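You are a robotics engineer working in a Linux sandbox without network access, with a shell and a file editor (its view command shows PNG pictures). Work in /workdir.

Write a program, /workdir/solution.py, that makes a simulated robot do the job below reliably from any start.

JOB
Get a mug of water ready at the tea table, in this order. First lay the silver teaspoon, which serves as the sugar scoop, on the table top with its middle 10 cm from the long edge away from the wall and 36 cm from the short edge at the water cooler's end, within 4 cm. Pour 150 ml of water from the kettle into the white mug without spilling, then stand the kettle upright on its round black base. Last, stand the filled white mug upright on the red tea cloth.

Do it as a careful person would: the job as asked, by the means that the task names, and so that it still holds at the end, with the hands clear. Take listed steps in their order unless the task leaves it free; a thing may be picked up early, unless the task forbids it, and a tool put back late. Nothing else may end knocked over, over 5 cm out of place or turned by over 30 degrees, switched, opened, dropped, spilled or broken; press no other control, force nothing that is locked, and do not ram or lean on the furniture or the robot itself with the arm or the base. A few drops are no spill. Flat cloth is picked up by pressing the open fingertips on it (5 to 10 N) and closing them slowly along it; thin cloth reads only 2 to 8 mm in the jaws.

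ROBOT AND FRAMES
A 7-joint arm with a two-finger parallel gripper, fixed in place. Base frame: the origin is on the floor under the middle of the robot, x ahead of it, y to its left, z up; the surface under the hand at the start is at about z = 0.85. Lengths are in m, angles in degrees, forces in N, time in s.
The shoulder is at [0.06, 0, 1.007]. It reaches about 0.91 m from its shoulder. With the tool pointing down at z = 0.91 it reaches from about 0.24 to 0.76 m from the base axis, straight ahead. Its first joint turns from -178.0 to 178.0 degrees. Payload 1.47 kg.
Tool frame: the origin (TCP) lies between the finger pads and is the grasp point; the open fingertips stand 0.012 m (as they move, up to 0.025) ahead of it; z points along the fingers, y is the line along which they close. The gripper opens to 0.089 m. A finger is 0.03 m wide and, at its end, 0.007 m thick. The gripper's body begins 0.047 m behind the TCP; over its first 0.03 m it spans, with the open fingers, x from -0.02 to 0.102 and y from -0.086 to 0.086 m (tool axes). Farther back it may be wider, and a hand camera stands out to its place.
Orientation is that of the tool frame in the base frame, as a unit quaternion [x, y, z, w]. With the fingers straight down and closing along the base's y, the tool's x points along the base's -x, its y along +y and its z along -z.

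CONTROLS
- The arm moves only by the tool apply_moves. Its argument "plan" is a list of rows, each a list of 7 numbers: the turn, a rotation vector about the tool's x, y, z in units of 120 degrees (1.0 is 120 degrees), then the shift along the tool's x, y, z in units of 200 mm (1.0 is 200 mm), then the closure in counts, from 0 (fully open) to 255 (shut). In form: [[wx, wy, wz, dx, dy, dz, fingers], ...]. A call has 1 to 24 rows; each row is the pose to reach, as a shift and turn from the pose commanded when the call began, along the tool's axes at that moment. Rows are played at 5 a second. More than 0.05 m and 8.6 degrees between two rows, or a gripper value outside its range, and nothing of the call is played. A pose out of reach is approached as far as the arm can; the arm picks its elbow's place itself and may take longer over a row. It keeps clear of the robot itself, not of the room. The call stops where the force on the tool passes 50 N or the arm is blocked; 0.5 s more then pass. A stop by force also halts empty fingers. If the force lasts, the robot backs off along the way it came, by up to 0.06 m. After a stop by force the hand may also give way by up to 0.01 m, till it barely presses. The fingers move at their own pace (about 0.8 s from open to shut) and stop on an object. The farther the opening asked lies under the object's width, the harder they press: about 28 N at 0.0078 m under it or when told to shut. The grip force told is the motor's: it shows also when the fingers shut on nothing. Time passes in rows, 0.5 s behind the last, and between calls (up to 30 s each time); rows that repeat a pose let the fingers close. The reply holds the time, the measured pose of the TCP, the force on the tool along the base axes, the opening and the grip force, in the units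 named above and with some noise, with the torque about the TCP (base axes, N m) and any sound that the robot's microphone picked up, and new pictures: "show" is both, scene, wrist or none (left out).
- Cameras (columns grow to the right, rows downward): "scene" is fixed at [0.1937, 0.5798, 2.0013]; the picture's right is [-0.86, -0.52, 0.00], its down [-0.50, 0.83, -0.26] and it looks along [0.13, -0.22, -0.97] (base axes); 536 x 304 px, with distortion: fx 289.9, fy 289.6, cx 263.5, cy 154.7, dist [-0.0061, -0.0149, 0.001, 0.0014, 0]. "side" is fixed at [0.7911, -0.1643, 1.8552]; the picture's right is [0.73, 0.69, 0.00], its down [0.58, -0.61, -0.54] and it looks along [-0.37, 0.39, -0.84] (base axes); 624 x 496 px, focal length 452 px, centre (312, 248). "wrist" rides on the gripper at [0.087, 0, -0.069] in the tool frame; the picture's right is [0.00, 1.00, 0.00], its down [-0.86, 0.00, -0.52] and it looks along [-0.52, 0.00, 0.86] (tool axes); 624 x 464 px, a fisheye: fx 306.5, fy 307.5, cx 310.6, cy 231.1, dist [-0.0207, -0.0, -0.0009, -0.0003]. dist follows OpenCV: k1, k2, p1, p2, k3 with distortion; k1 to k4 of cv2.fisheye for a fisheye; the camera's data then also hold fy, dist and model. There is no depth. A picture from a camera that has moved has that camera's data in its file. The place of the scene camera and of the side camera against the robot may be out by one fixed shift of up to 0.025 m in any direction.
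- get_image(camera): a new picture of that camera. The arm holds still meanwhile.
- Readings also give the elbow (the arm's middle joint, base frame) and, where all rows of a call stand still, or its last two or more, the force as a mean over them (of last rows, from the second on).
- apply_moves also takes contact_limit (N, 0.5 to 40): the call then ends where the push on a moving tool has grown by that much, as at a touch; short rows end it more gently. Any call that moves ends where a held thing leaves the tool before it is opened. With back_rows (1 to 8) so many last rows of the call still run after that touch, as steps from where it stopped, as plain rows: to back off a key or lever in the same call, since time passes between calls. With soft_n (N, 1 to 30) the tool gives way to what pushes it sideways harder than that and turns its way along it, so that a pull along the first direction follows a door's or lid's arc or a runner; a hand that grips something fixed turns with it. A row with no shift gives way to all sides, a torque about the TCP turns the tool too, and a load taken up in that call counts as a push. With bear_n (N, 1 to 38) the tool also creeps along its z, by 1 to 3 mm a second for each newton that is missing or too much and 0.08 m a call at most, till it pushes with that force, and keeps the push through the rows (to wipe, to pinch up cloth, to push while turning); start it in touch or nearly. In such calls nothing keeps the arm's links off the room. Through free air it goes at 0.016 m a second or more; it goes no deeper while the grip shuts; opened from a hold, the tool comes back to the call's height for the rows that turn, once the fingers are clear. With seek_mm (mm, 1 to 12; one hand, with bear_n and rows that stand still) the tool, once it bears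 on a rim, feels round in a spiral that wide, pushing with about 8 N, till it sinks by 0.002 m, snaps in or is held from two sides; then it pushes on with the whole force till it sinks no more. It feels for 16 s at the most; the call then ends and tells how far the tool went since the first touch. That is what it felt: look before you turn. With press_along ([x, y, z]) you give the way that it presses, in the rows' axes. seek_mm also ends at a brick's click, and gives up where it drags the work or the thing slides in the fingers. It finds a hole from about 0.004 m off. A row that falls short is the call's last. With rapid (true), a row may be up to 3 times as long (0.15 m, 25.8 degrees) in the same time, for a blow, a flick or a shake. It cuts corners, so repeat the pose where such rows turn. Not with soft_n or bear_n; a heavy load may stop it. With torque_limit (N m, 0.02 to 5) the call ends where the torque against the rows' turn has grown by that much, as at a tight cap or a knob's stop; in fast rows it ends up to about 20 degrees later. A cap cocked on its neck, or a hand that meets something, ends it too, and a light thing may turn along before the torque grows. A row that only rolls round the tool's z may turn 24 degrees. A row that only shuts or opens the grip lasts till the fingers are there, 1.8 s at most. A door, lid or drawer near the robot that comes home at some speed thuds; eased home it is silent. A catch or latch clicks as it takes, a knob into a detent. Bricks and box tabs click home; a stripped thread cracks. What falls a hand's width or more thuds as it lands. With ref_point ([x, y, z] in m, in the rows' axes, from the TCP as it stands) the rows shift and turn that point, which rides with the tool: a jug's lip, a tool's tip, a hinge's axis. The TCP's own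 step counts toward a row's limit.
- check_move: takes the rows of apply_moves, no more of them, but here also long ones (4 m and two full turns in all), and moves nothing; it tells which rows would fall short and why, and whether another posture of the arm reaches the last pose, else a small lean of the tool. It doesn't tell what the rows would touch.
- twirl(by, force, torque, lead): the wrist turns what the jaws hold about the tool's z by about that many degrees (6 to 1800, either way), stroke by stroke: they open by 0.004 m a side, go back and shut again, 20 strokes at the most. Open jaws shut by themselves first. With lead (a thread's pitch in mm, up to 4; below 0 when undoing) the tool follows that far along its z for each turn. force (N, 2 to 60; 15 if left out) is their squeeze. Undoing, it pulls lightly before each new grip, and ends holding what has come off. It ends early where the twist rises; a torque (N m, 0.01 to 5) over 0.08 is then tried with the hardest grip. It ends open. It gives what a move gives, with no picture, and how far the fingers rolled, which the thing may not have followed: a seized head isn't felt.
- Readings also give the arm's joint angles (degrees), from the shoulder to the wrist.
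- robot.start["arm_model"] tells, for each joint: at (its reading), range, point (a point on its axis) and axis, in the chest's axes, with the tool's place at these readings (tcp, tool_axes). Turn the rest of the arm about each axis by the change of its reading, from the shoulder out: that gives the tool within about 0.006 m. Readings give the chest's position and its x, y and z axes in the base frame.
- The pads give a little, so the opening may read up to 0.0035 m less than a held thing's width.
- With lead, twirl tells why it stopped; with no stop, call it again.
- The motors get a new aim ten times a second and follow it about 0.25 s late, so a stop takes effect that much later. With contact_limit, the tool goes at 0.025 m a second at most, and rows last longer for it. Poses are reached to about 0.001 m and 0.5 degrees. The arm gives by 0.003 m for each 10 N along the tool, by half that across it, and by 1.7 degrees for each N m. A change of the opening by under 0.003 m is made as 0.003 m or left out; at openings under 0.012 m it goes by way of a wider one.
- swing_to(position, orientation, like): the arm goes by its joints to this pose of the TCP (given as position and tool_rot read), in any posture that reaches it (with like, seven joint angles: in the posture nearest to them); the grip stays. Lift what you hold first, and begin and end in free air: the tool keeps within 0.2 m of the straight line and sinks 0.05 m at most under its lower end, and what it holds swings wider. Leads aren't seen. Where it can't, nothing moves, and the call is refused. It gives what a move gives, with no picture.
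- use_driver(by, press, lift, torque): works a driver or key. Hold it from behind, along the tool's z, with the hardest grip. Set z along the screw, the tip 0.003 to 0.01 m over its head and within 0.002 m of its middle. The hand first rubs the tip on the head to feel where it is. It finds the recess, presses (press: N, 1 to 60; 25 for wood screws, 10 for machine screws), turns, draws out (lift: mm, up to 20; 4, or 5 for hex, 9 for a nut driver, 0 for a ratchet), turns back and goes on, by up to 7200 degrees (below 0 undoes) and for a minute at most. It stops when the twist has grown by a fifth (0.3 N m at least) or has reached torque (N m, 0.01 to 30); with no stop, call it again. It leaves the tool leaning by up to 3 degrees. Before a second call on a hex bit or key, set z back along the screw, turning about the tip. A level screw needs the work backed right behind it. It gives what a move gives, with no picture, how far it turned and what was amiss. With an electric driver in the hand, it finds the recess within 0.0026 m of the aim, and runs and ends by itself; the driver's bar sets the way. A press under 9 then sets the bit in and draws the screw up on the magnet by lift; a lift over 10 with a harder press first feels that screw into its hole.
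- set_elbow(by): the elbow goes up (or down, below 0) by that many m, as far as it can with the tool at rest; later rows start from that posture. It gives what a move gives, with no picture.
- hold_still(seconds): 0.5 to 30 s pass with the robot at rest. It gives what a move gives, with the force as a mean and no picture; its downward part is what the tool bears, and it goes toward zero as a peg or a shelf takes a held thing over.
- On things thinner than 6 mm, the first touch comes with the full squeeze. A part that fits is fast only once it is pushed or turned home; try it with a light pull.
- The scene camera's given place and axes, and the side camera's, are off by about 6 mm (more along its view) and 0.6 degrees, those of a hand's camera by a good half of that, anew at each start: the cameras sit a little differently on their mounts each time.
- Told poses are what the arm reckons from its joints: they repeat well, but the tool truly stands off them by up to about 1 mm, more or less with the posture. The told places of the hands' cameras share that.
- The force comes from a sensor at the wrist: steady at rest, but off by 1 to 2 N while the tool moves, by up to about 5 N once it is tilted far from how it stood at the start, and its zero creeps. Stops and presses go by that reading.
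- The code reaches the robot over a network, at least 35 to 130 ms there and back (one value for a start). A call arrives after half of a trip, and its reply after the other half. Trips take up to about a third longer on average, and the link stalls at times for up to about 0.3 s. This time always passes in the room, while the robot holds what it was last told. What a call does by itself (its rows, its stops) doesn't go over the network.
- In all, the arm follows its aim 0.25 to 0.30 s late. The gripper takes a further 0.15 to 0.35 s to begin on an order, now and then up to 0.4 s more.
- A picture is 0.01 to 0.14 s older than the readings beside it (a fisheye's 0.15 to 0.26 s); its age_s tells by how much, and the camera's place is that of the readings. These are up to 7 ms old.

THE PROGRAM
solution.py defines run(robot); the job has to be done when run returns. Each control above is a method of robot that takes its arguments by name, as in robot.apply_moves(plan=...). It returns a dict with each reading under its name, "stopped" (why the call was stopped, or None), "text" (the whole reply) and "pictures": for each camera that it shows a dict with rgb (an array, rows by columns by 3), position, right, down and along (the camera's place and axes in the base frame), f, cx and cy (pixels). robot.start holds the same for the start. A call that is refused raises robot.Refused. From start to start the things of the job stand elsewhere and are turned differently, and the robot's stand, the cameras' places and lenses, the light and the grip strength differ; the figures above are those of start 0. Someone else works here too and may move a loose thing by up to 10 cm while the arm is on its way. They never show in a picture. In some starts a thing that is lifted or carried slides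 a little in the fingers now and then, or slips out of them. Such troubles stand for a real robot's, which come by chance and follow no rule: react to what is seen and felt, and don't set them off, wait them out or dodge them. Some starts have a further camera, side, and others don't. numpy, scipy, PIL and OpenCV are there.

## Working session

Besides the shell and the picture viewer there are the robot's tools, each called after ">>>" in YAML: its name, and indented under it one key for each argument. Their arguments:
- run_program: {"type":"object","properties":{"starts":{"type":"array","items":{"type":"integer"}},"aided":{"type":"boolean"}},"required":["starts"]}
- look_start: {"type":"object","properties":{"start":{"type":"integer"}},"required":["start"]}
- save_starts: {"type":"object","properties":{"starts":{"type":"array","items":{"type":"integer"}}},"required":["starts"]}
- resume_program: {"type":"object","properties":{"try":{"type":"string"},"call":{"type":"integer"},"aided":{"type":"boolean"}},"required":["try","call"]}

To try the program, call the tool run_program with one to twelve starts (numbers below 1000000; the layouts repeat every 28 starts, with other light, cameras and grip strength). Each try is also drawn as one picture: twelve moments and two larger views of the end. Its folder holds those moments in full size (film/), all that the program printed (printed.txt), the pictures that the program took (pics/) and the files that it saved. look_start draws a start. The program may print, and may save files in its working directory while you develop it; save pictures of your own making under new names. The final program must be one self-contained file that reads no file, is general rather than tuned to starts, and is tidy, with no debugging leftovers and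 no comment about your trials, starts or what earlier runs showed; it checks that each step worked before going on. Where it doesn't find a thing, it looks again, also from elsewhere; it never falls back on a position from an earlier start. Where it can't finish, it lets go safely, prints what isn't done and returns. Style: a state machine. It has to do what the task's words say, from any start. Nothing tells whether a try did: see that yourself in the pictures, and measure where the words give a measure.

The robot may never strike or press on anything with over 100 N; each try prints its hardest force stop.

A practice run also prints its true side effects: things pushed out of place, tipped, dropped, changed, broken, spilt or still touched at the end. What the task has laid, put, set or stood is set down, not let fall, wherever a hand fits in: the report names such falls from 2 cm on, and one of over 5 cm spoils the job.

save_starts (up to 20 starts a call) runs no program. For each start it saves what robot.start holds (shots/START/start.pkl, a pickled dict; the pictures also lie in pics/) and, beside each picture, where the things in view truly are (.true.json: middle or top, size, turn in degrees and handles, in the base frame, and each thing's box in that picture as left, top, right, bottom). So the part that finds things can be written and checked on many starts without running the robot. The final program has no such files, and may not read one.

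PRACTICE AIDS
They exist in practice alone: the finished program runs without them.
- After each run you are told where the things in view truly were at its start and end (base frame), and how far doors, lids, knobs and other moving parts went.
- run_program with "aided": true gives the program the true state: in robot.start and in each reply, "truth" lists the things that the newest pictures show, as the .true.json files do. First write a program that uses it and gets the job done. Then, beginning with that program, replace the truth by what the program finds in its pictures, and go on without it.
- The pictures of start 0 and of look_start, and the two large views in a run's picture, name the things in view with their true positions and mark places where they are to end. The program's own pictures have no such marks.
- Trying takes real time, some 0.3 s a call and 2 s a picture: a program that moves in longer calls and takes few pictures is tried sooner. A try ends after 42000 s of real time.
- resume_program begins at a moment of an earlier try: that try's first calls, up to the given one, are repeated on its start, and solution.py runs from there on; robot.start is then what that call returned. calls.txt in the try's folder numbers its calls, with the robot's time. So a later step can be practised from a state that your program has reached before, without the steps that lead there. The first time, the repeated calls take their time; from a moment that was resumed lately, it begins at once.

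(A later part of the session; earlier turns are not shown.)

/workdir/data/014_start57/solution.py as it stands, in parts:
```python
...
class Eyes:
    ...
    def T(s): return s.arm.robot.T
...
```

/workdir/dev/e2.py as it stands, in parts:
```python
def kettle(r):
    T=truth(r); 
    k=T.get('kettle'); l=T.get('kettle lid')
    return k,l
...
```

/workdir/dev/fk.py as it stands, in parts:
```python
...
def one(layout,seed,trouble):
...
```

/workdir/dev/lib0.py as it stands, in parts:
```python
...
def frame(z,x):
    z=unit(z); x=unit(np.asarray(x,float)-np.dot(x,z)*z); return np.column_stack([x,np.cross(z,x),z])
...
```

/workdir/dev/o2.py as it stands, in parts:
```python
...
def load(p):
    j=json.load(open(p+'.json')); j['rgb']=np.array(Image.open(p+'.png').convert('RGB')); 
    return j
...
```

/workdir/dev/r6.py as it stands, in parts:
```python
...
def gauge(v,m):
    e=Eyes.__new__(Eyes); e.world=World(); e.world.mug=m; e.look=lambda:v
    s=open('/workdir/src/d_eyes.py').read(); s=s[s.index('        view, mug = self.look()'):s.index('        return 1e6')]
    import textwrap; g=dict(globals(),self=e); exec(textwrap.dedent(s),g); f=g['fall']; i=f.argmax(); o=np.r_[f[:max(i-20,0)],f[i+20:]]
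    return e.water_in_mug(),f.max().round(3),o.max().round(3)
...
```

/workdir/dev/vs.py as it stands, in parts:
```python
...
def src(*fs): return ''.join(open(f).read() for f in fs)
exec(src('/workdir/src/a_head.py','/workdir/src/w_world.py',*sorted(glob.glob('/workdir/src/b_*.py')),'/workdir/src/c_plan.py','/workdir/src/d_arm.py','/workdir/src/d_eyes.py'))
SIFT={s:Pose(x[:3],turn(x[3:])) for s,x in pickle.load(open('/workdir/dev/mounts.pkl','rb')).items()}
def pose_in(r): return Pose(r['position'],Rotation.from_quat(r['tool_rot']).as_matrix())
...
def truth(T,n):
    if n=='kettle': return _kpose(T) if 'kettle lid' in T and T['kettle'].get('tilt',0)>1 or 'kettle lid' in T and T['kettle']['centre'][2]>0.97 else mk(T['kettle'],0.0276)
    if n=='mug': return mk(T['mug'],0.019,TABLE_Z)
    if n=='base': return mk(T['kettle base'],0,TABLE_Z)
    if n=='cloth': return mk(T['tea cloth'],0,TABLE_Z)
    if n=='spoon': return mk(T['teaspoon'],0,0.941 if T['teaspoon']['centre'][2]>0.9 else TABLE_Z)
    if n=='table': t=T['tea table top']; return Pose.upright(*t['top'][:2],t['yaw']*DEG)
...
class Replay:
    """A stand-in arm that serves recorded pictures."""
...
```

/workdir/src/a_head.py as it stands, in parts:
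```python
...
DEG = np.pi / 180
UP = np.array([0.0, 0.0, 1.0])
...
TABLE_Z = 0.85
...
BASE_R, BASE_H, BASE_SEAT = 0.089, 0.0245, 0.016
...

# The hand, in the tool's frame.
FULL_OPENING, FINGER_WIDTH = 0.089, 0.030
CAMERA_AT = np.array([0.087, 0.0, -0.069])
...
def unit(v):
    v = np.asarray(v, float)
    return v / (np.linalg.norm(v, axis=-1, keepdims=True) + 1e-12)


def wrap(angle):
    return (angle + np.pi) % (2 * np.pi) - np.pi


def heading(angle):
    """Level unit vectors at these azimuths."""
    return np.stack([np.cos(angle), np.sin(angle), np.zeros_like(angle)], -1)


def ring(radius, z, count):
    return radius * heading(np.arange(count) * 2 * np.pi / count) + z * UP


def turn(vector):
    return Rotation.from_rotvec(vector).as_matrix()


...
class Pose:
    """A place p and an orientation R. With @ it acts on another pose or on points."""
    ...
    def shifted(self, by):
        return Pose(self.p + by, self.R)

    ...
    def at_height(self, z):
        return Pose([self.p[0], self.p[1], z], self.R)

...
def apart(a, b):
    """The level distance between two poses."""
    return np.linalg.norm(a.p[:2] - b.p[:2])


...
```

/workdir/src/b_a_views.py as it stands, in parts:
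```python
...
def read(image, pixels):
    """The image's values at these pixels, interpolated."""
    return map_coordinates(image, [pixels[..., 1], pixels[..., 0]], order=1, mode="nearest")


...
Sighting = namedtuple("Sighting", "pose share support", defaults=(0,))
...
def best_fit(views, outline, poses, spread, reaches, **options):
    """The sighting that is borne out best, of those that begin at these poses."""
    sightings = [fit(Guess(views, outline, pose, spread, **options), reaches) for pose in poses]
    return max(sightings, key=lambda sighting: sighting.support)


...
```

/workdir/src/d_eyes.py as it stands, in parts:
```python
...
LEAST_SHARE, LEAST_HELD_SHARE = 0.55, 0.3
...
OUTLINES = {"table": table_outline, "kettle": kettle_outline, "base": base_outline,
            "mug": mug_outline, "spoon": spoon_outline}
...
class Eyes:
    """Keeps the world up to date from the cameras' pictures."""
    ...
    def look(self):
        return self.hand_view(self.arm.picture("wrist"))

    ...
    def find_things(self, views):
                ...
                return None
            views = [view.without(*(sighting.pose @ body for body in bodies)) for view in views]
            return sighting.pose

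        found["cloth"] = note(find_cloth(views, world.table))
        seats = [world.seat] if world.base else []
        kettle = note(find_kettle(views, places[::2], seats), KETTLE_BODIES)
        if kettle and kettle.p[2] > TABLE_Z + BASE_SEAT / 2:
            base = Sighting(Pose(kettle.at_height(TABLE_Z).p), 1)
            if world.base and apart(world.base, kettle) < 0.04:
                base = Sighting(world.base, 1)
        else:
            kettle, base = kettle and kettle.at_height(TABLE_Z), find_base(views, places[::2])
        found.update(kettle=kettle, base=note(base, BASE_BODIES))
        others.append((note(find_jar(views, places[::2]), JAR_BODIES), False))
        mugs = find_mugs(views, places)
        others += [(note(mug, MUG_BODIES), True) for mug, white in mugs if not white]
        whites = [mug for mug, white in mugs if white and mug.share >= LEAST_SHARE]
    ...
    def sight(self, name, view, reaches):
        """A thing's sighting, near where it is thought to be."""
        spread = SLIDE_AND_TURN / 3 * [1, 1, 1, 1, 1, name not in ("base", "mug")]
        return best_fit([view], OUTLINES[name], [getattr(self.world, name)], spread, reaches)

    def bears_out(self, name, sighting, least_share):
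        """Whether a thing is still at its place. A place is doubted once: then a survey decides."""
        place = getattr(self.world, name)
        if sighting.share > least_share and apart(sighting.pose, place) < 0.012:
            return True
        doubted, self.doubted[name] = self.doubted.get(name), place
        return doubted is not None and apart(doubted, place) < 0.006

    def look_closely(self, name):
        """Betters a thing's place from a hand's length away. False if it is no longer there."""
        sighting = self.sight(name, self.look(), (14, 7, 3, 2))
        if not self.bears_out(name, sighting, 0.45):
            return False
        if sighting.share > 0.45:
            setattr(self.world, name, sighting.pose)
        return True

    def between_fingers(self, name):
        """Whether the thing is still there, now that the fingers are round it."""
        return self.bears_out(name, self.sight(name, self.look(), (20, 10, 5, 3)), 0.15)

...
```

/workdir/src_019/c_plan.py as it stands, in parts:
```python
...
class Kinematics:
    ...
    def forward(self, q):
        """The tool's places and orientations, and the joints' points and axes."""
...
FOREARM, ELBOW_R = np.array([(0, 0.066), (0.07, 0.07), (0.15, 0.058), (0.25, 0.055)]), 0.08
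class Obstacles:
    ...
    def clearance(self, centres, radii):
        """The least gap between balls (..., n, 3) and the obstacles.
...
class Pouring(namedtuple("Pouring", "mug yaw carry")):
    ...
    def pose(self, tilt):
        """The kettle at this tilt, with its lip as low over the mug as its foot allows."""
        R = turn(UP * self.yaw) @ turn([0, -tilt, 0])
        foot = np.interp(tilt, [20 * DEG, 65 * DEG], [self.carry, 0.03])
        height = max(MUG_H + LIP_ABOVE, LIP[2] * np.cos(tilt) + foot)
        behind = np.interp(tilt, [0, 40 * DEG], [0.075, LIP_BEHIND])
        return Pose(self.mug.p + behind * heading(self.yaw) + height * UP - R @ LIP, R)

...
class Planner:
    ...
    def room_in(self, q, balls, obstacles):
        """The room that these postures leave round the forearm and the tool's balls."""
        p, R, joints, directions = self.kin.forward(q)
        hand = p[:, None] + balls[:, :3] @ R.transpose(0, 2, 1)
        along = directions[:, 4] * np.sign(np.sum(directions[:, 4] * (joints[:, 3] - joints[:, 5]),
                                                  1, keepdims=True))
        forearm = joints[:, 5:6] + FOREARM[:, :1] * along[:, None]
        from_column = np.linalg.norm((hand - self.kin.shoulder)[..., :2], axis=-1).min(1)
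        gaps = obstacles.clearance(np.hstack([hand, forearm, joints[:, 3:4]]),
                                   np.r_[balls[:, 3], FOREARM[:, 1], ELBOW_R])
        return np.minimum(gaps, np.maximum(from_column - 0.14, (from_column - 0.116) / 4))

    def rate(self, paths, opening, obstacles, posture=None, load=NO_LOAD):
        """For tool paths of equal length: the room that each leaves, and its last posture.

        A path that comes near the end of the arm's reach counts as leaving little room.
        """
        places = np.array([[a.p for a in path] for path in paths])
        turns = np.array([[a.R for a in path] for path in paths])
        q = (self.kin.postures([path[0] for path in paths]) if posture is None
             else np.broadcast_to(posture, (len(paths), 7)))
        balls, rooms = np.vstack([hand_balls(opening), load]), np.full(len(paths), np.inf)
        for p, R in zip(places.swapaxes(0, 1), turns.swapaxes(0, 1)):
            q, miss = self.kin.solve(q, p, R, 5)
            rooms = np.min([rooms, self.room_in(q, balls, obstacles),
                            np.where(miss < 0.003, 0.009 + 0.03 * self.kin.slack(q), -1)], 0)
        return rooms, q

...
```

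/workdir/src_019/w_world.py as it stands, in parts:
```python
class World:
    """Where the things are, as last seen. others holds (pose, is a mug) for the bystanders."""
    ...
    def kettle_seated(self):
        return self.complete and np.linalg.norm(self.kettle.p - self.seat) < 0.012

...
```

```bash
cd /workdir/dev; export OMP_NUM_THREADS=1 OPENBLAS_NUM_THREADS=1; cat > o14.py <<'E'
from vs import *
D=pickle.load(open('held.pkl','rb')); rng=np.random.default_rng(0); out={}
for d,(mp,mR,C) in D.items():
    R=Replay('/workdir/data/'+d); eyes=Eyes.__new__(Eyes); eyes.arm=R; eyes.mount=Pose(mp,mR); eyes.world=World()
    for e in R.P:
        t=e['tag'].split(':')[-1].split()
        if e['cam']!='wrist' or len(t)<2 or t[0] not in('close','between') or t[1]!='kettle': continue
        R.e=e; v=eyes.look(); k=truth(e['T'],t[1]); reaches=(14,7,3,2) if t[0]=='close' else (20,10,5,3)
        def tr(p):
            setattr(eyes.world,t[1],p); s=eyes.sight(t[1],v,reaches); return s.share,apart(s.pose,p)*1000,apart(s.pose,k)*1000,abs(wrap(s.pose.yaw-k.yaw))/DEG,np.linalg.norm(s.pose@[.119,0,.138]-k@[.119,0,.138])*1000
        pos=np.array([tr(Pose(k.p+[*rng.normal(size=2)*(.003 if t[0]=='close' else .0015),0],k.R@turn(UP*rng.normal()*DEG))) for _ in range(5)])
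        neg=np.array([tr(Pose(k.p+rng.uniform(.03,.1)*heading(rng.uniform(0,7)),k.R)) for _ in range(12)])
        out.setdefault(t[0],[]).append((pos,neg))
        if pos[:,0].min()<(.55 if t[0]=='close' else .35) or pos[:,4].max()>6: print(d,e['n'],e['tag'],pos[:,0].round(2),pos[:,4].round(),'z %.2f'%R.pose.R[2,2])
for k,L in out.items():
    pos=np.vstack([a for a,b in L]); neg=np.vstack([b for a,b in L]); print(k,'pos',np.percentile(pos,[0,5,50,95,100],axis=0).round(2).T.tolist()); n=neg[neg[:,1]<12]; print('  neg',len(neg),len(n),np.percentile(n[:,0],[50,75,90,95,100]).round(2))
E
python3 o14.py
```

```text
018_start100 31 take_kettle:lift:close kettle [0.71 0.71 0.51 0.69 0.68] [2. 2. 2. 2. 1.] z -0.13
018_start86 33 take_kettle:lift:close kettle [0.9  0.91 0.34 0.87 0.89] [2. 2. 4. 2. 2.] z -0.42
019_start125 37 make_room:close kettle [0.6  0.58 0.88 0.17 0.58] [ 5.  5.  4. 10.  5.] z -0.75
019_start125 47 make_room:close kettle [0.57 0.6  0.71 0.6  0.6 ] [5. 5. 7. 4. 4.] z -0.76
close pos [[0.17, 0.58, 0.74, 0.9, 0.91], [0.33, 1.19, 3.94, 8.25, 11.82], [0.94, 1.56, 2.74, 4.49, 7.0], [0.07, 0.31, 1.5, 2.25, 2.45], [0.13, 0.38, 1.63, 4.4, 10.27]]
  neg 384 384 [0.14 0.18 0.24 0.27 0.41]
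between pos [[0.45, 0.54, 0.69, 0.88, 0.93], [0.13, 0.55, 2.59, 4.39, 5.9], [0.44, 0.78, 1.76, 3.27, 3.93], [0.0, 0.04, 0.45, 1.15, 1.59], [0.52, 0.73, 1.53, 3.25, 3.8]]
  neg 360 360 [0.19 0.25 0.32 0.4  0.62]
```

```bash
cd /workdir; python3 - <<'E'
p='src/d_eyes.py'; s=open(p).read()
s=s.replace('''        return best_fit([view], OUTLINES[name], [getattr(self.world, name)], spread, reaches)
''','''        poses = [getattr(self.world, name).shifted(by) for by in (0 * UP, *ring(0.003, 0, 3))]
        return best_fit([view], OUTLINES[name], poses, spread, reaches)
''')
open(p,'w').write(s)
E
cd dev; export OMP_NUM_THREADS=1 OPENBLAS_NUM_THREADS=1; sed -e "s/ or t\[1\]!='kettle'//; s/out.setdefault(t\[0\]/out.setdefault(t[0]+t[1]/; s/ or pos\[:,4\].max()>6/ or pos[:,2].max()>7/" o14.py > o15.py; python3 o15.py
```

```text
019_start132 91 take_mug:between mug [0.45 0.3  0.5  0.5  0.25] [5. 4. 6. 1. 1.] z -1.00
019_start138 119 take_mug:close mug [0.78 0.75 0.78 0.44 0.8 ] [1. 3. 2. 7. 1.] z -1.00
closespoon pos [[0.62, 0.75, 0.87, 0.92, 0.96], [0.33, 0.91, 3.05, 5.92, 7.16], [0.16, 0.38, 1.65, 3.49, 5.87], [0.01, 0.02, 0.31, 1.53, 3.95], [0.14, 0.45, 1.87, 3.48, 5.57]]
  neg 288 288 [0.28 0.42 0.5  0.52 0.7 ]
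betweenspoon pos [[0.67, 0.7, 0.81, 0.91, 0.93], [0.15, 0.74, 2.68, 5.25, 6.06], [0.36, 0.75, 2.51, 5.05, 5.38], [0.01, 0.1, 0.38, 3.05, 4.25], [0.14, 0.55, 2.56, 5.22, 5.85]]
  neg 288 286 [0.27 0.4  0.5  0.58 0.84]
closekettle pos [[0.58, 0.65, 0.76, 0.92, 0.93], [0.34, 1.01, 3.93, 8.39, 11.02], [1.0, 1.65, 2.72, 4.49, 5.83], [0.02, 0.2, 1.52, 2.3, 2.45], [0.12, 0.36, 1.6, 3.12, 4.9]]
  neg 384 383 [0.17 0.22 0.26 0.3  0.43]
betweenkettle pos [[0.48, 0.56, 0.71, 0.88, 0.93], [0.23, 0.69, 2.47, 5.22, 6.3], [0.44, 0.79, 1.83, 3.72, 4.31], [0.0, 0.03, 0.42, 1.23, 1.65], [0.67, 0.75, 1.55, 3.34, 3.96]]
  neg 360 360 [0.23 0.3  0.4  0.47 0.6 ]
closemug pos [[0.44, 0.7, 0.75, 0.91, 0.95], [0.27, 0.94, 3.59, 8.22, 10.38], [0.15, 0.38, 1.94, 3.74, 4.44], [0.01, 0.05, 0.74, 1.98, 2.66], [0.1, 0.6, 2.62, 5.28, 6.75]]
  neg 276 276 [0.16 0.2  0.26 0.3  0.45]
betweenmug pos [[0.25, 0.39, 0.5, 0.62, 0.68], [0.51, 0.8, 2.34, 5.69, 6.51], [0.33, 0.46, 1.46, 3.98, 4.55], [0.01, 0.07, 0.75, 2.02, 2.87], [0.24, 0.46, 2.74, 5.53, 7.29]]
  neg 264 264 [0.11 0.18 0.25 0.28 0.4 ]
```

```bash
cd /workdir; python3 - <<'E'
p='src/d_eyes.py'; s=open(p).read()
s=s.replace('''        if not self.bears_out(name, sighting, 0.45):
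            return False
        if sighting.share > 0.45:''','''        if not self.bears_out(name, sighting, LEAST_SHARE):
            return False
        if sighting.share > LEAST_SHARE:''')
s=s.replace("(20, 10, 5, 3)), 0.15)","(20, 10, 5, 3)), 0.25)")
s=s.replace('''            base = Sighting(Pose(kettle.at_height(TABLE_Z).p), 1)
''','''            kettle = kettle.at_height(TABLE_Z + BASE_SEAT)
            base = Sighting(Pose(kettle.at_height(TABLE_Z).p), 1)
''')
open(p,'w').write(s)
p='src/w_world.py'; s=open(p).read()
s=s.replace("np.linalg.norm(self.kettle.p - self.seat) < 0.012","apart(self.kettle, self.base) < 0.013")
open(p,'w').write(s)
p='src/a_head.py'; s=open(p).read()
s=s.replace('''# The hand, in the tool's frame.
''','''# The mast on the robot's stand.
MAST_AT = np.array([-0.10, 0.16])

# The hand, in the tool's frame.
''')
open(p,'w').write(s)
p='src/c_plan.py'; s=open(p).read()
a=s.index('        """The room that these postures leave'); b=s.index('    def rate(')
s=s[:a]+'''        """The room that these postures leave round the forearm and the tool's balls.

        The robot keeps clear of its own column and mast, so a place near them is only a tight one.
        """
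        p, R, joints, directions = self.kin.forward(q)
        hand = p[:, None] + balls[:, :3] @ R.transpose(0, 2, 1)
        along = directions[:, 4] * np.sign(np.sum(directions[:, 4] * (joints[:, 3] - joints[:, 5]),
                                                  1, keepdims=True))
        centres = np.hstack([hand, joints[:, 5:6] + FOREARM[:, :1] * along[:, None], joints[:, 3:4]])
        radii = np.r_[balls[:, 3], FOREARM[:, 1], ELBOW_R]
        own = np.minimum(np.linalg.norm((hand - self.kin.shoulder)[..., :2], axis=-1).min(1) - 0.14,
                         (np.linalg.norm(centres[..., :2] - MAST_AT, axis=-1) - radii).min(1) - 0.012)
        return np.minimum(obstacles.clearance(centres, radii), np.maximum(own, (own + 0.024) / 4))

'''+s[b:]
open(p,'w').write(s)
E
cd dev; export OMP_NUM_THREADS=1 OPENBLAS_NUM_THREADS=1; (timeout 570 python3 fk.py 0 1 $(seq 0 2 27) > a.txt & timeout 570 python3 fk.py 0 1 $(seq 1 2 27) > b.txt; wait); sort -n a.txt b.txt | cut -c1-220
```

```text
0 100 ok  154ml least 17 seat_kettle n 89 t 170 cpu 16  ['swing'] 
1 101 ok  145ml least 12 pour n 85 t 159 cpu 27  ['swing'] 
2 102 ok  150ml least 6 pour n 90 t 172 cpu 21  ['swing'] 
3 103 ok  165ml least 9 take_kettle n 85 t 164 cpu 18  ['swing'] 
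4 104 ok  163ml least 15 take_kettle n 89 t 169 cpu 18  ['swing'] 
5 105 ok  162ml least 16 take_kettle n 91 t 172 cpu 20  ['swing'] 
6 106 ok  149ml least 20 take_kettle n 83 t 156 cpu 18   
7 107 ok  163ml least 9 take_kettle n 85 t 166 cpu 18   
8 108 ok  139ml least 10 survey n 89 t 171 cpu 23  ['swing'] 
9 109 ok  149ml least 12 lay_spoon n 91 t 173 cpu 29  ['swing'] 
10 110 ok  164ml least 20 seat_kettle n 90 t 171 cpu 18  ['swing'] 
11 111 ok  157ml least 12 take_kettle n 89 t 177 cpu 16  ['swing'] 
12 112 ok  144ml least 13 survey n 89 t 166 cpu 28  ['swing'] 
13 113 ok  157ml least 7 make_room n 109 t 211 cpu 20 room ['swing'] 
14 114 ok  155ml least 4 take_kettle n 87 t 167 cpu 15  ['swing'] 
15 115 ok  151ml least 11 take_spoon n 102 t 198 cpu 28 room  
16 116 ok  145ml least 14 take_kettle n 89 t 172 cpu 24  ['swing'] 
17 117 ok  155ml least 16 survey n 88 t 163 cpu 18  ['swing'] 
18 118 ok  163ml least 8 lay_spoon n 89 t 175 cpu 23  ['swing'] 
19 119 ok  147ml least 26 take_kettle n 89 t 169 cpu 15  ['swing'] 
20 120 ok  150ml least 10 lay_spoon n 88 t 169 cpu 29  ['swing'] 
21 121 FAIL 172ml least 15 survey n 87 t 173 cpu 18  ['swing'] 
22 122 ok  158ml least 11 take_kettle n 85 t 163 cpu 17  ['swing'] 
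23 123 ok  157ml least 8 take_kettle n 90 t 170 cpu 13  ['swing'] 
24 124 ok  156ml least 9 take_kettle n 88 t 168 cpu 21  ['swing'] 
25 125 ok  167ml least 13 lay_spoon n 83 t 164 cpu 29  ['swing'] 
26 126 ok  157ml least 6 pour n 102 t 194 cpu 20 room  
27 127 ok  160ml least 9 take_kettle n 88 t 174 cpu 16  ['swing'] 
```

```bash
cd /workdir/dev; export OMP_NUM_THREADS=1 OPENBLAS_NUM_THREADS=1; cat > o16.py <<'E'
from vs import *
for d in sys.argv[1:]:
    L=pickle.load(open('/workdir/data/'+d+'/log.pkl','rb')); print(d)
    for e in L:
        if 'meter' in e['tag'] and 'position' in e:
            R=pose_in(e).R; ax=R[:,2]*[1,1,0]; ax=unit(ax)
            print(e['n'],e['call'][:5],'t %.2f'%e['time'],'F',np.round(e['contact_force'],2),'mean',e.get('mean force'),'M',e['moment'],[ (k,v) for k,v in e.items() if 'mean' in k and k!='mean force'],'w %.1f'%(1000*e['opening']))
    print([e['text'] for e in L if 'meter' in e['tag']][0])
E
python3 o16.py 019_start124 019_start133 | cut -c1-220 | head -80
```

```text
019_start124
53 hold_ t 116.20 F [  0.   -0.4 -12. ] mean [-0.04, -0.26, -12.04] M [-0.24, -0.25, 0.01] [] w 22.4
54 apply t 117.80 F [  0.   -0.1 -12.4] mean None M [-0.16, -0.48, -0.01] [] w 22.8
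55 hold_ t 118.90 F [ -0.2  -0.4 -12.4] mean [0.05, 0.03, -12.16] M [-0.22, -0.49, -0.02] [] w 22.8
56 hold_ t 120.00 F [ -0.2  -0.4 -12. ] mean [0.03, -0.07, -11.93] M [-0.24, -0.48, 0.0] [] w 22.8
57 hold_ t 121.10 F [  0.   -0.2 -11.9] mean [0.02, -0.17, -11.82] M [-0.2, -0.47, 0.0] [] w 22.8
58 hold_ t 122.20 F [ -0.1  -0.2 -11.7] mean [0.05, -0.15, -11.77] M [-0.22, -0.48, -0.01] [] w 22.8
59 hold_ t 123.30 F [ -0.1  -0.1 -11.7] mean [0.04, -0.16, -11.74] M [-0.19, -0.48, -0.02] [] w 22.8
60 apply t 125.10 F [  0.   -0.4 -11.6] mean None M [-0.28, -0.52, 0.02] [] w 22.8
61 hold_ t 126.20 F [  0.   -0.2 -11.4] mean [-0.01, -0.08, -11.45] M [-0.25, -0.53, 0.0] [] w 22.8
62 hold_ t 127.30 F [ -0.1   0.  -11.3] mean [0.0, -0.07, -11.35] M [-0.23, -0.52, -0.02] [] w 22.8
63 hold_ t 128.40 F [  0.1   0.  -11.1] mean [0.02, -0.08, -11.25] M [-0.24, -0.52, 0.0] [] w 22.8
64 hold_ t 129.50 F [  0.1   0.  -11.1] mean [0.03, -0.06, -11.19] M [-0.23, -0.52, 0.0] [] w 22.8
65 hold_ t 130.60 F [  0.    0.  -11.1] mean [0.03, -0.06, -11.15] M [-0.23, -0.52, -0.01] [] w 22.8
66 apply t 131.50 F [ -0.2  -0.5 -10.5] mean None M [-0.29, -0.5, -0.01] [] w 22.8
67 apply t 133.80 F [  0.1  -0.6 -11.2] mean None M [-0.11, -0.27, 0.02] [] w 22.8
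119 hold_ t 242.00 F [ -0.2   0.3 -11.1] mean [-0.11, 0.29, -11.07] M [-0.26, -0.32, -0.04] [] w 22.8
120 apply t 243.20 F [ -0.2   0.3 -11. ] mean None M [-0.29, -0.45, -0.05] [] w 22.8
121 hold_ t 244.30 F [  0.    0.3 -11.2] mean [0.0, 0.43, -11.11] M [-0.25, -0.45, -0.02] [] w 22.8
122 hold_ t 245.40 F [  0.    0.5 -11.2] mean [-0.02, 0.43, -11.09] M [-0.25, -0.44, -0.02] [] w 22.8
123 apply t 246.20 F [ -0.1   0.5 -10.8] mean None M [-0.29, -0.45, -0.03] [] w 22.8
124 hold_ t 247.30 F [  0.    0.2 -11. ] mean [-0.03, 0.47, -11.06] M [-0.31, -0.48, -0.02] [] w 22.8
125 hold_ t 248.40 F [  0.    0.6 -10.9] mean [0.0, 0.47, -10.97] M [-0.31, -0.47, -0.02] [] w 22.8
126 hold_ t 249.50 F [  0.    0.3 -10.9] mean [0.0, 0.46, -10.97] M [-0.31, -0.47, -0.01] [] w 22.8
127 hold_ t 250.60 F [  0.1   0.4 -10.9] mean [-0.01, 0.48, -10.97] M [-0.3, -0.47, -0.02] [] w 22.8
128 hold_ t 251.70 F [ -0.1   0.5 -10.9] mean [0.02, 0.48, -10.96] M [-0.29, -0.47, -0.04] [] w 22.8
129 apply t 252.50 F [  0.    0.3 -11. ] mean None M [-0.29, -0.48, -0.03] [] w 22.8
130 hold_ t 253.60 F [  0.    0.4 -11.1] mean [-0.08, 0.46, -11.06] M [-0.29, -0.49, -0.01] [] w 22.8
131 hold_ t 254.70 F [ -0.1   0.5 -11.1] mean [-0.08, 0.46, -11.04] M [-0.29, -0.49, -0.04] [] w 22.8
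132 hold_ t 255.80 F [ -0.1   0.5 -11. ] mean [-0.1, 0.44, -11.02] M [-0.3, -0.49, -0.04] [] w 22.8
133 hold_ t 256.90 F [ -0.1   0.4 -11. ] mean [-0.08, 0.43, -11.0] M [-0.29, -0.49, -0.04] [] w 22.8
134 hold_ t 258.00 F [ -0.1   0.5 -11.1] mean [-0.08, 0.43, -11.0] M [-0.28, -0.49, -0.03] [] w 22.8
135 apply t 258.80 F [ -0.1   0.2 -11.1] mean None M [-0.3, -0.52, -0.04] [] w 22.8
136 hold_ t 259.90 F [ -0.1   0.4 -10.9] mean [-0.1, 0.53, -10.95] M [-0.3, -0.51, -0.03] [] w 22.8
137 hold_ t 261.00 F [ -0.1   0.4 -11. ] mean [-0.11, 0.51, -10.9] M [-0.29, -0.51, -0.02] [] w 22.8
138 apply t 263.30 F [  0.2   0.  -10.7] mean None M [-0.17, -0.27, 0.01] [] w 22.8
time: 116.2
position: [0.3521, 0.2998, 1.1326]
tool_rot: [0.728, -0.001, 0.207, -0.653]
contact_force: [0.0, -0.4, -12.0]
mean force: [-0.04, -0.26, -12.04]
moment: [-0.24, -0.25, 0.01]
opening: 0.0224
gripper_force: 28.3
joint angles: [91.9, -61.7, -41.6, 149.4, 123.1, 0.8, -86.6]
elbow: [0.103, -0.2381, 1.1801]
chest position: [-0.0001, 0.0002, 1.0069]
chest axes: [[1.0, 0.0, -0.0001], [0.0, 1.0, -0.0001], [0.0001, 0.0001, 1.0]]
019_start133
54 hold_ t 106.30 F [  0.   -0.3 -14.5] mean [0.11, -0.31, -14.48] M [0.24, -0.14, -0.04] [] w 22.7
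55 apply t 108.90 F [  0.1  -0.5 -14. ] mean None M [0.32, -0.34, -0.04] [] w 22.7
56 hold_ t 109.90 F [  0.2  -0.1 -14. ] mean [0.1, -0.16, -14.06] M [0.34, -0.35, -0.01] [] w 22.7
57 hold_ t 111.00 F [  0.   -0.2 -13.9] mean [0.1, -0.18, -13.95] M [0.35, -0.35, -0.03] [] w 22.7
58 hold_ t 112.10 F [  0.1  -0.2 -13.7] mean [0.1, -0.19, -13.87] M [0.33, -0.36, -0.03] [] w 22.7
59 hold_ t 113.20 F [  0.   -0.2 -13.8] mean [0.09, -0.23, -13.78] M [0.35, -0.35, -0.04] [] w 22.7
60 hold_ t 114.20 F [  0.   -0.2 -13.7] mean [0.09, -0.22, -13.78] M [0.34, -0.35, -0.04] [] w 22.7
61 apply t 115.60 F [  0.    0.3 -13.3] mean None M [0.34, -0.39, -0.01] [] w 22.7
62 hold_ t 116.70 F [  0.4  -0.1 -13.4] mean [0.17, -0.26, -13.37] M [0.37, -0.41, 0.01] [] w 22.7
63 hold_ t 117.70 F [  0.2  -0.3 -13.1] mean [0.18, -0.21, -13.17] M [0.35, -0.42, -0.03] [] w 22.7
64 hold_ t 118.80 F [  0.2  -0.2 -13. ] mean [0.18, -0.22, -13.05] M [0.35, -0.41, -0.02] [] w 22.7
65 hold_ t 119.90 F [  0.1  -0.1 -12.9] mean [0.16, -0.2, -12.93] M [0.34, -0.42, -0.02] [] w 22.7
66 hold_ t 121.00 F [  0.3  -0.1 -12.9] mean [0.18, -0.2, -12.84] M [0.35, -0.41, -0.01] [] w 22.7
67 hold_ t 122.00 F [  0.2  -0.3 -12.8] mean [0.22, -0.2, -12.82] M [0.34, -0.42, -0.02] [] w 22.7
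68 hold_ t 123.10 F [  0.4  -0.2 -12.8] mean [0.25, -0.19, -12.77] M [0.35, -0.41, 0.01] [] w 22.7
69 apply t 125.80 F [  1.1   0.  -12.5] mean None M [0.23, -0.19, 0.07] [] w 22.7
time: 106.3
position: [0.4209, 0.1527, 1.1298]
tool_rot: [-0.653, -0.339, 0.087, 0.672]
contact_force: [0.0, -0.3, -14.5]
mean force: [0.11, -0.31, -14.48]
moment: [0.24, -0.14, -0.04]
opening: 0.0227
gripper_force: 23.1
joint angles: [0.1, 13.1, -11.5, 103.6, 62.4, 128.3, -59.4]
elbow: [0.1769, -0.01, 1.2811]
chest position: [-0.0, 0.0, 1.0069]
chest axes: [[1.0, 0.0, -0.0002], [0.0, 1.0, -0.0001], [0.0002, 0.0001, 1.0]]
```

```bash
cd /workdir; ls; wc -l src/*; cat build.sh; ls runs | tail -20
```

```text
__pycache__
build.sh
data
dev
pics
runs
shots
solution.py
src
src_018
src_019
src_old
start0
  166 src/a_head.py
  205 src/b_a_views.py
   98 src/b_b_shapes.py
  169 src/b_c_find.py
  494 src/c_plan.py
  184 src/d_arm.py
  178 src/d_eyes.py
  396 src/e_job.py
   39 src/w_world.py
 1929 total
#!/bin/bash
# build.sh final | dev [extra files]
cd /workdir/src
mode=$1; shift
case $mode in
 final) cat a_head.py w_world.py b_*.py c_plan.py d_arm.py d_eyes.py e_job.py > ../solution.py;;
 dev) cat a_head.py w_world.py b_*.py c_plan.py d_arm.py d_eyes.py e_job.py ../dev/spy.py "${@/#/../dev/}" > ../solution.py;;
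 truth) cat a_head.py w_world.py c_plan.py d_arm.py e_job.py ../dev/truth_eyes.py ../dev/spy.py "${@/#/../dev/}" > ../solution.py;;
esac
python3 -m py_compile ../solution.py && wc -l ../solution.py
018_start84
018_start85
018_start86
018_start91
018_start93
018_start96
018_start97
018_start99
019_start114
019_start119
019_start121
019_start124
019_start125
019_start127
019_start128
019_start130
019_start132
019_start133
019_start136
019_start138
```

```bash
cd /workdir; cat src/a_head.py src/w_world.py
```

```text
"""Get a mug of water ready at the tea table.

A state machine lays the teaspoon down, pours 150 ml from the kettle into the white mug, stands
the kettle on its base and stands the mug on the tea cloth.

Things are found by fitting their outlines in the hand camera's pictures. Moves are chosen from
candidates that are checked for reach and for clearance. The kettle is too heavy for a plain pinch
of its handle, so it is taken from the side, with one finger through the loop. The water is
metered by weight and then checked by its level in the mug.

Units are m, rad, N and s. Points are in the robot's base frame unless said otherwise.
"""
import contextlib
import copy
import itertools
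import time
from collections import Counter, namedtuple
from enum import Enum, auto

import cv2
import numpy as np
from scipy.interpolate import PchipInterpolator
from scipy.ndimage import map_coordinates
from scipy.spatial.transform import Rotation, Slerp

DEG = np.pi / 180
UP = np.array([0.0, 0.0, 1.0])

# The job.
SPOON_FROM_FRONT, SPOON_FROM_COOLER = 0.10, 0.36
WATER_ML = 150.0
ML_PER_N = 1000 / 9.81

# The furniture, in the table's frame: x away from the cooler, y toward the wall.
TABLE_Z = 0.85
TABLE_HALF = np.array([0.46, 0.225])
WALL_Y, BOARD_Y, BOARD_Z = 0.244, 0.230, 0.27
COOLER_X, COOLER_Y = -0.50, -0.10

# The things, each in its own frame: the origin under its middle, x toward its handle or bowl.
MUG_R, MUG_INNER_R, MUG_H = 0.040, 0.036, 0.0953
MUG_BORE_R, MUG_FLOOR = 0.035, 0.0052
JAR_R, JAR_H = 0.054, 0.175
BASE_R, BASE_H, BASE_SEAT = 0.089, 0.0245, 0.016
KETTLE_R, FOOT_H, LID_R, LID_H = 0.0775, 0.019, 0.058, 0.199
CONE_R, CONE_TAPER = 0.0802, 0.11
HANDLE_R, COLLAR_R, COLLAR_AT = 0.0114, 0.0105, np.array([0.0574, 0, 0.179])
HANDLE_KNOTS = np.array([(x, 0, z) for x, z in (
    (0.066, 0.1792), (0.092, 0.1811), (0.1022, 0.179), (0.1133, 0.170), (0.118, 0.157),
    (0.1206, 0.121), (0.123, 0.077), (0.1173, 0.057), (0.1057, 0.0476), (0.089, 0.043))])
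BAR = np.array([-np.sin(3 * DEG), 0, np.cos(3 * DEG)])
LIP, KETTLE_MIDDLE = np.array([-0.082, 0.0, 0.196]), np.array([0, 0, 0.07])
SPOON_BOWL, SPOON_SAG = np.array([0.0485, 0, 0]), 0.004
CLOTH_AREA = 0.038

# The mast on the robot's stand.
MAST_AT = np.array([-0.10, 0.16])

# The hand, in the tool's frame.
FULL_OPENING, FINGER_WIDTH = 0.089, 0.030
CAMERA_AT = np.array([0.087, 0.0, -0.069])
CAMERA_TILT = 31.1 * DEG


class Setback(Exception):
    """A step did not work out."""


# ---------------------------------------------------------------------------------------------
# Geometry
# ---------------------------------------------------------------------------------------------

def unit(v):
    v = np.asarray(v, float)
    return v / (np.linalg.norm(v, axis=-1, keepdims=True) + 1e-12)


def wrap(angle):
    return (angle + np.pi) % (2 * np.pi) - np.pi


def heading(angle):
    """Level unit vectors at these azimuths."""
    return np.stack([np.cos(angle), np.sin(angle), np.zeros_like(angle)], -1)


def ring(radius, z, count):
    return radius * heading(np.arange(count) * 2 * np.pi / count) + z * UP


def turn(vector):
    return Rotation.from_rotvec(vector).as_matrix()


def turn_of(matrix):
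    return Rotation.from_matrix(matrix).as_rotvec()


def axes(z, x):
    """The orientation with this z axis and its x axis as near to x as can be."""
    z = unit(z)
    x = unit(np.asarray(x, float) - np.dot(x, z) * z)
    return np.column_stack([x, np.cross(z, x), z])


class Pose:
    """A place p and an orientation R. With @ it acts on another pose or on points."""

    def __init__(self, p=(0, 0, 0), R=None):
        self.p = np.array(p, float)
        self.R = np.eye(3) if R is None else np.array(R, float)

    @classmethod
    def upright(cls, x, y, yaw=0.0, z=TABLE_Z):
        return cls([x, y, z], turn(UP * yaw))

    def __matmul__(self, other):
        if isinstance(other, Pose):
            return Pose(self.p + self.R @ other.p, self.R @ other.R)
        return np.asarray(other, float) @ self.R.T + self.p

    def inverse(self):
        return Pose(-self.R.T @ self.p, self.R.T)

    def shifted(self, by):
        return Pose(self.p + by, self.R)

    def backed(self, by):
        return self.shifted(-by * self.R[:, 2])

    def at_height(self, z):
        return Pose([self.p[0], self.p[1], z], self.R)

    @property
    def yaw(self):
        return np.arctan2(self.R[1, 0], self.R[0, 0])

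    @property
    def tilt(self):
        return np.arccos(np.clip(self.R[2, 2], -1, 1))


def apart(a, b):
    """The level distance between two poses."""
    return np.linalg.norm(a.p[:2] - b.p[:2])


def fingertip(opening):
    """How far the fingertips stand ahead of the TCP."""
    return 0.025 - 0.013 * (opening / FULL_OPENING) ** 2


def twist(a, b):
    """The turn about the vertical from pose a to pose b."""
    q = Rotation.from_matrix(b.R @ a.R.T).as_quat()
    return wrap(2 * np.arctan2(q[2], q[3]))


def between(a, b, steps, spin=None):
    """Poses on the straight way from a to b, without a, turning by spin about the vertical."""
    spin = twist(a, b) if spin is None else spin
    part = np.arange(1, steps + 1)[:, None] / steps
    rest = turn_of(turn(-UP * spin) @ b.R @ a.R.T)
    turns = turn(part * spin * UP) @ turn(part * rest) @ a.R
    return [Pose(p, R) for p, R in zip(a.p + part * (b.p - a.p), turns)]


class World:
    """Where the things are, as last seen. others holds (pose, is a mug) for the bystanders."""

    def __init__(self):
        self.table = self.spoon = self.mug = self.kettle = self.base = self.cloth = None
        self.others = []

    def inside_edge(self, points):
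        """How far inside the table's edges these points lie."""
        return np.min(TABLE_HALF - np.abs(self.table.inverse() @ points)[..., :2], -1)

    @property
    def spoon_goal(self):
        return self.table @ [SPOON_FROM_COOLER - TABLE_HALF[0], SPOON_FROM_FRONT - TABLE_HALF[1], 0]

    @property
    def spoon_on_mug(self):
        return self.spoon.p[2] > TABLE_Z + MUG_H / 2

    @property
    def complete(self):
        return all((self.table, self.spoon, self.mug, self.kettle, self.base, self.cloth))

    @property
    def seat(self):
        return self.base.p + BASE_SEAT * UP

    @property
    def spoon_laid(self):
        return self.complete and np.linalg.norm(self.spoon.p - self.spoon_goal) < 0.032

    @property
    def kettle_seated(self):
        return self.complete and apart(self.kettle, self.base) < 0.013

    @property
    def mug_on_cloth(self):
        return self.complete and apart(self.mug, self.cloth) < 0.048
```

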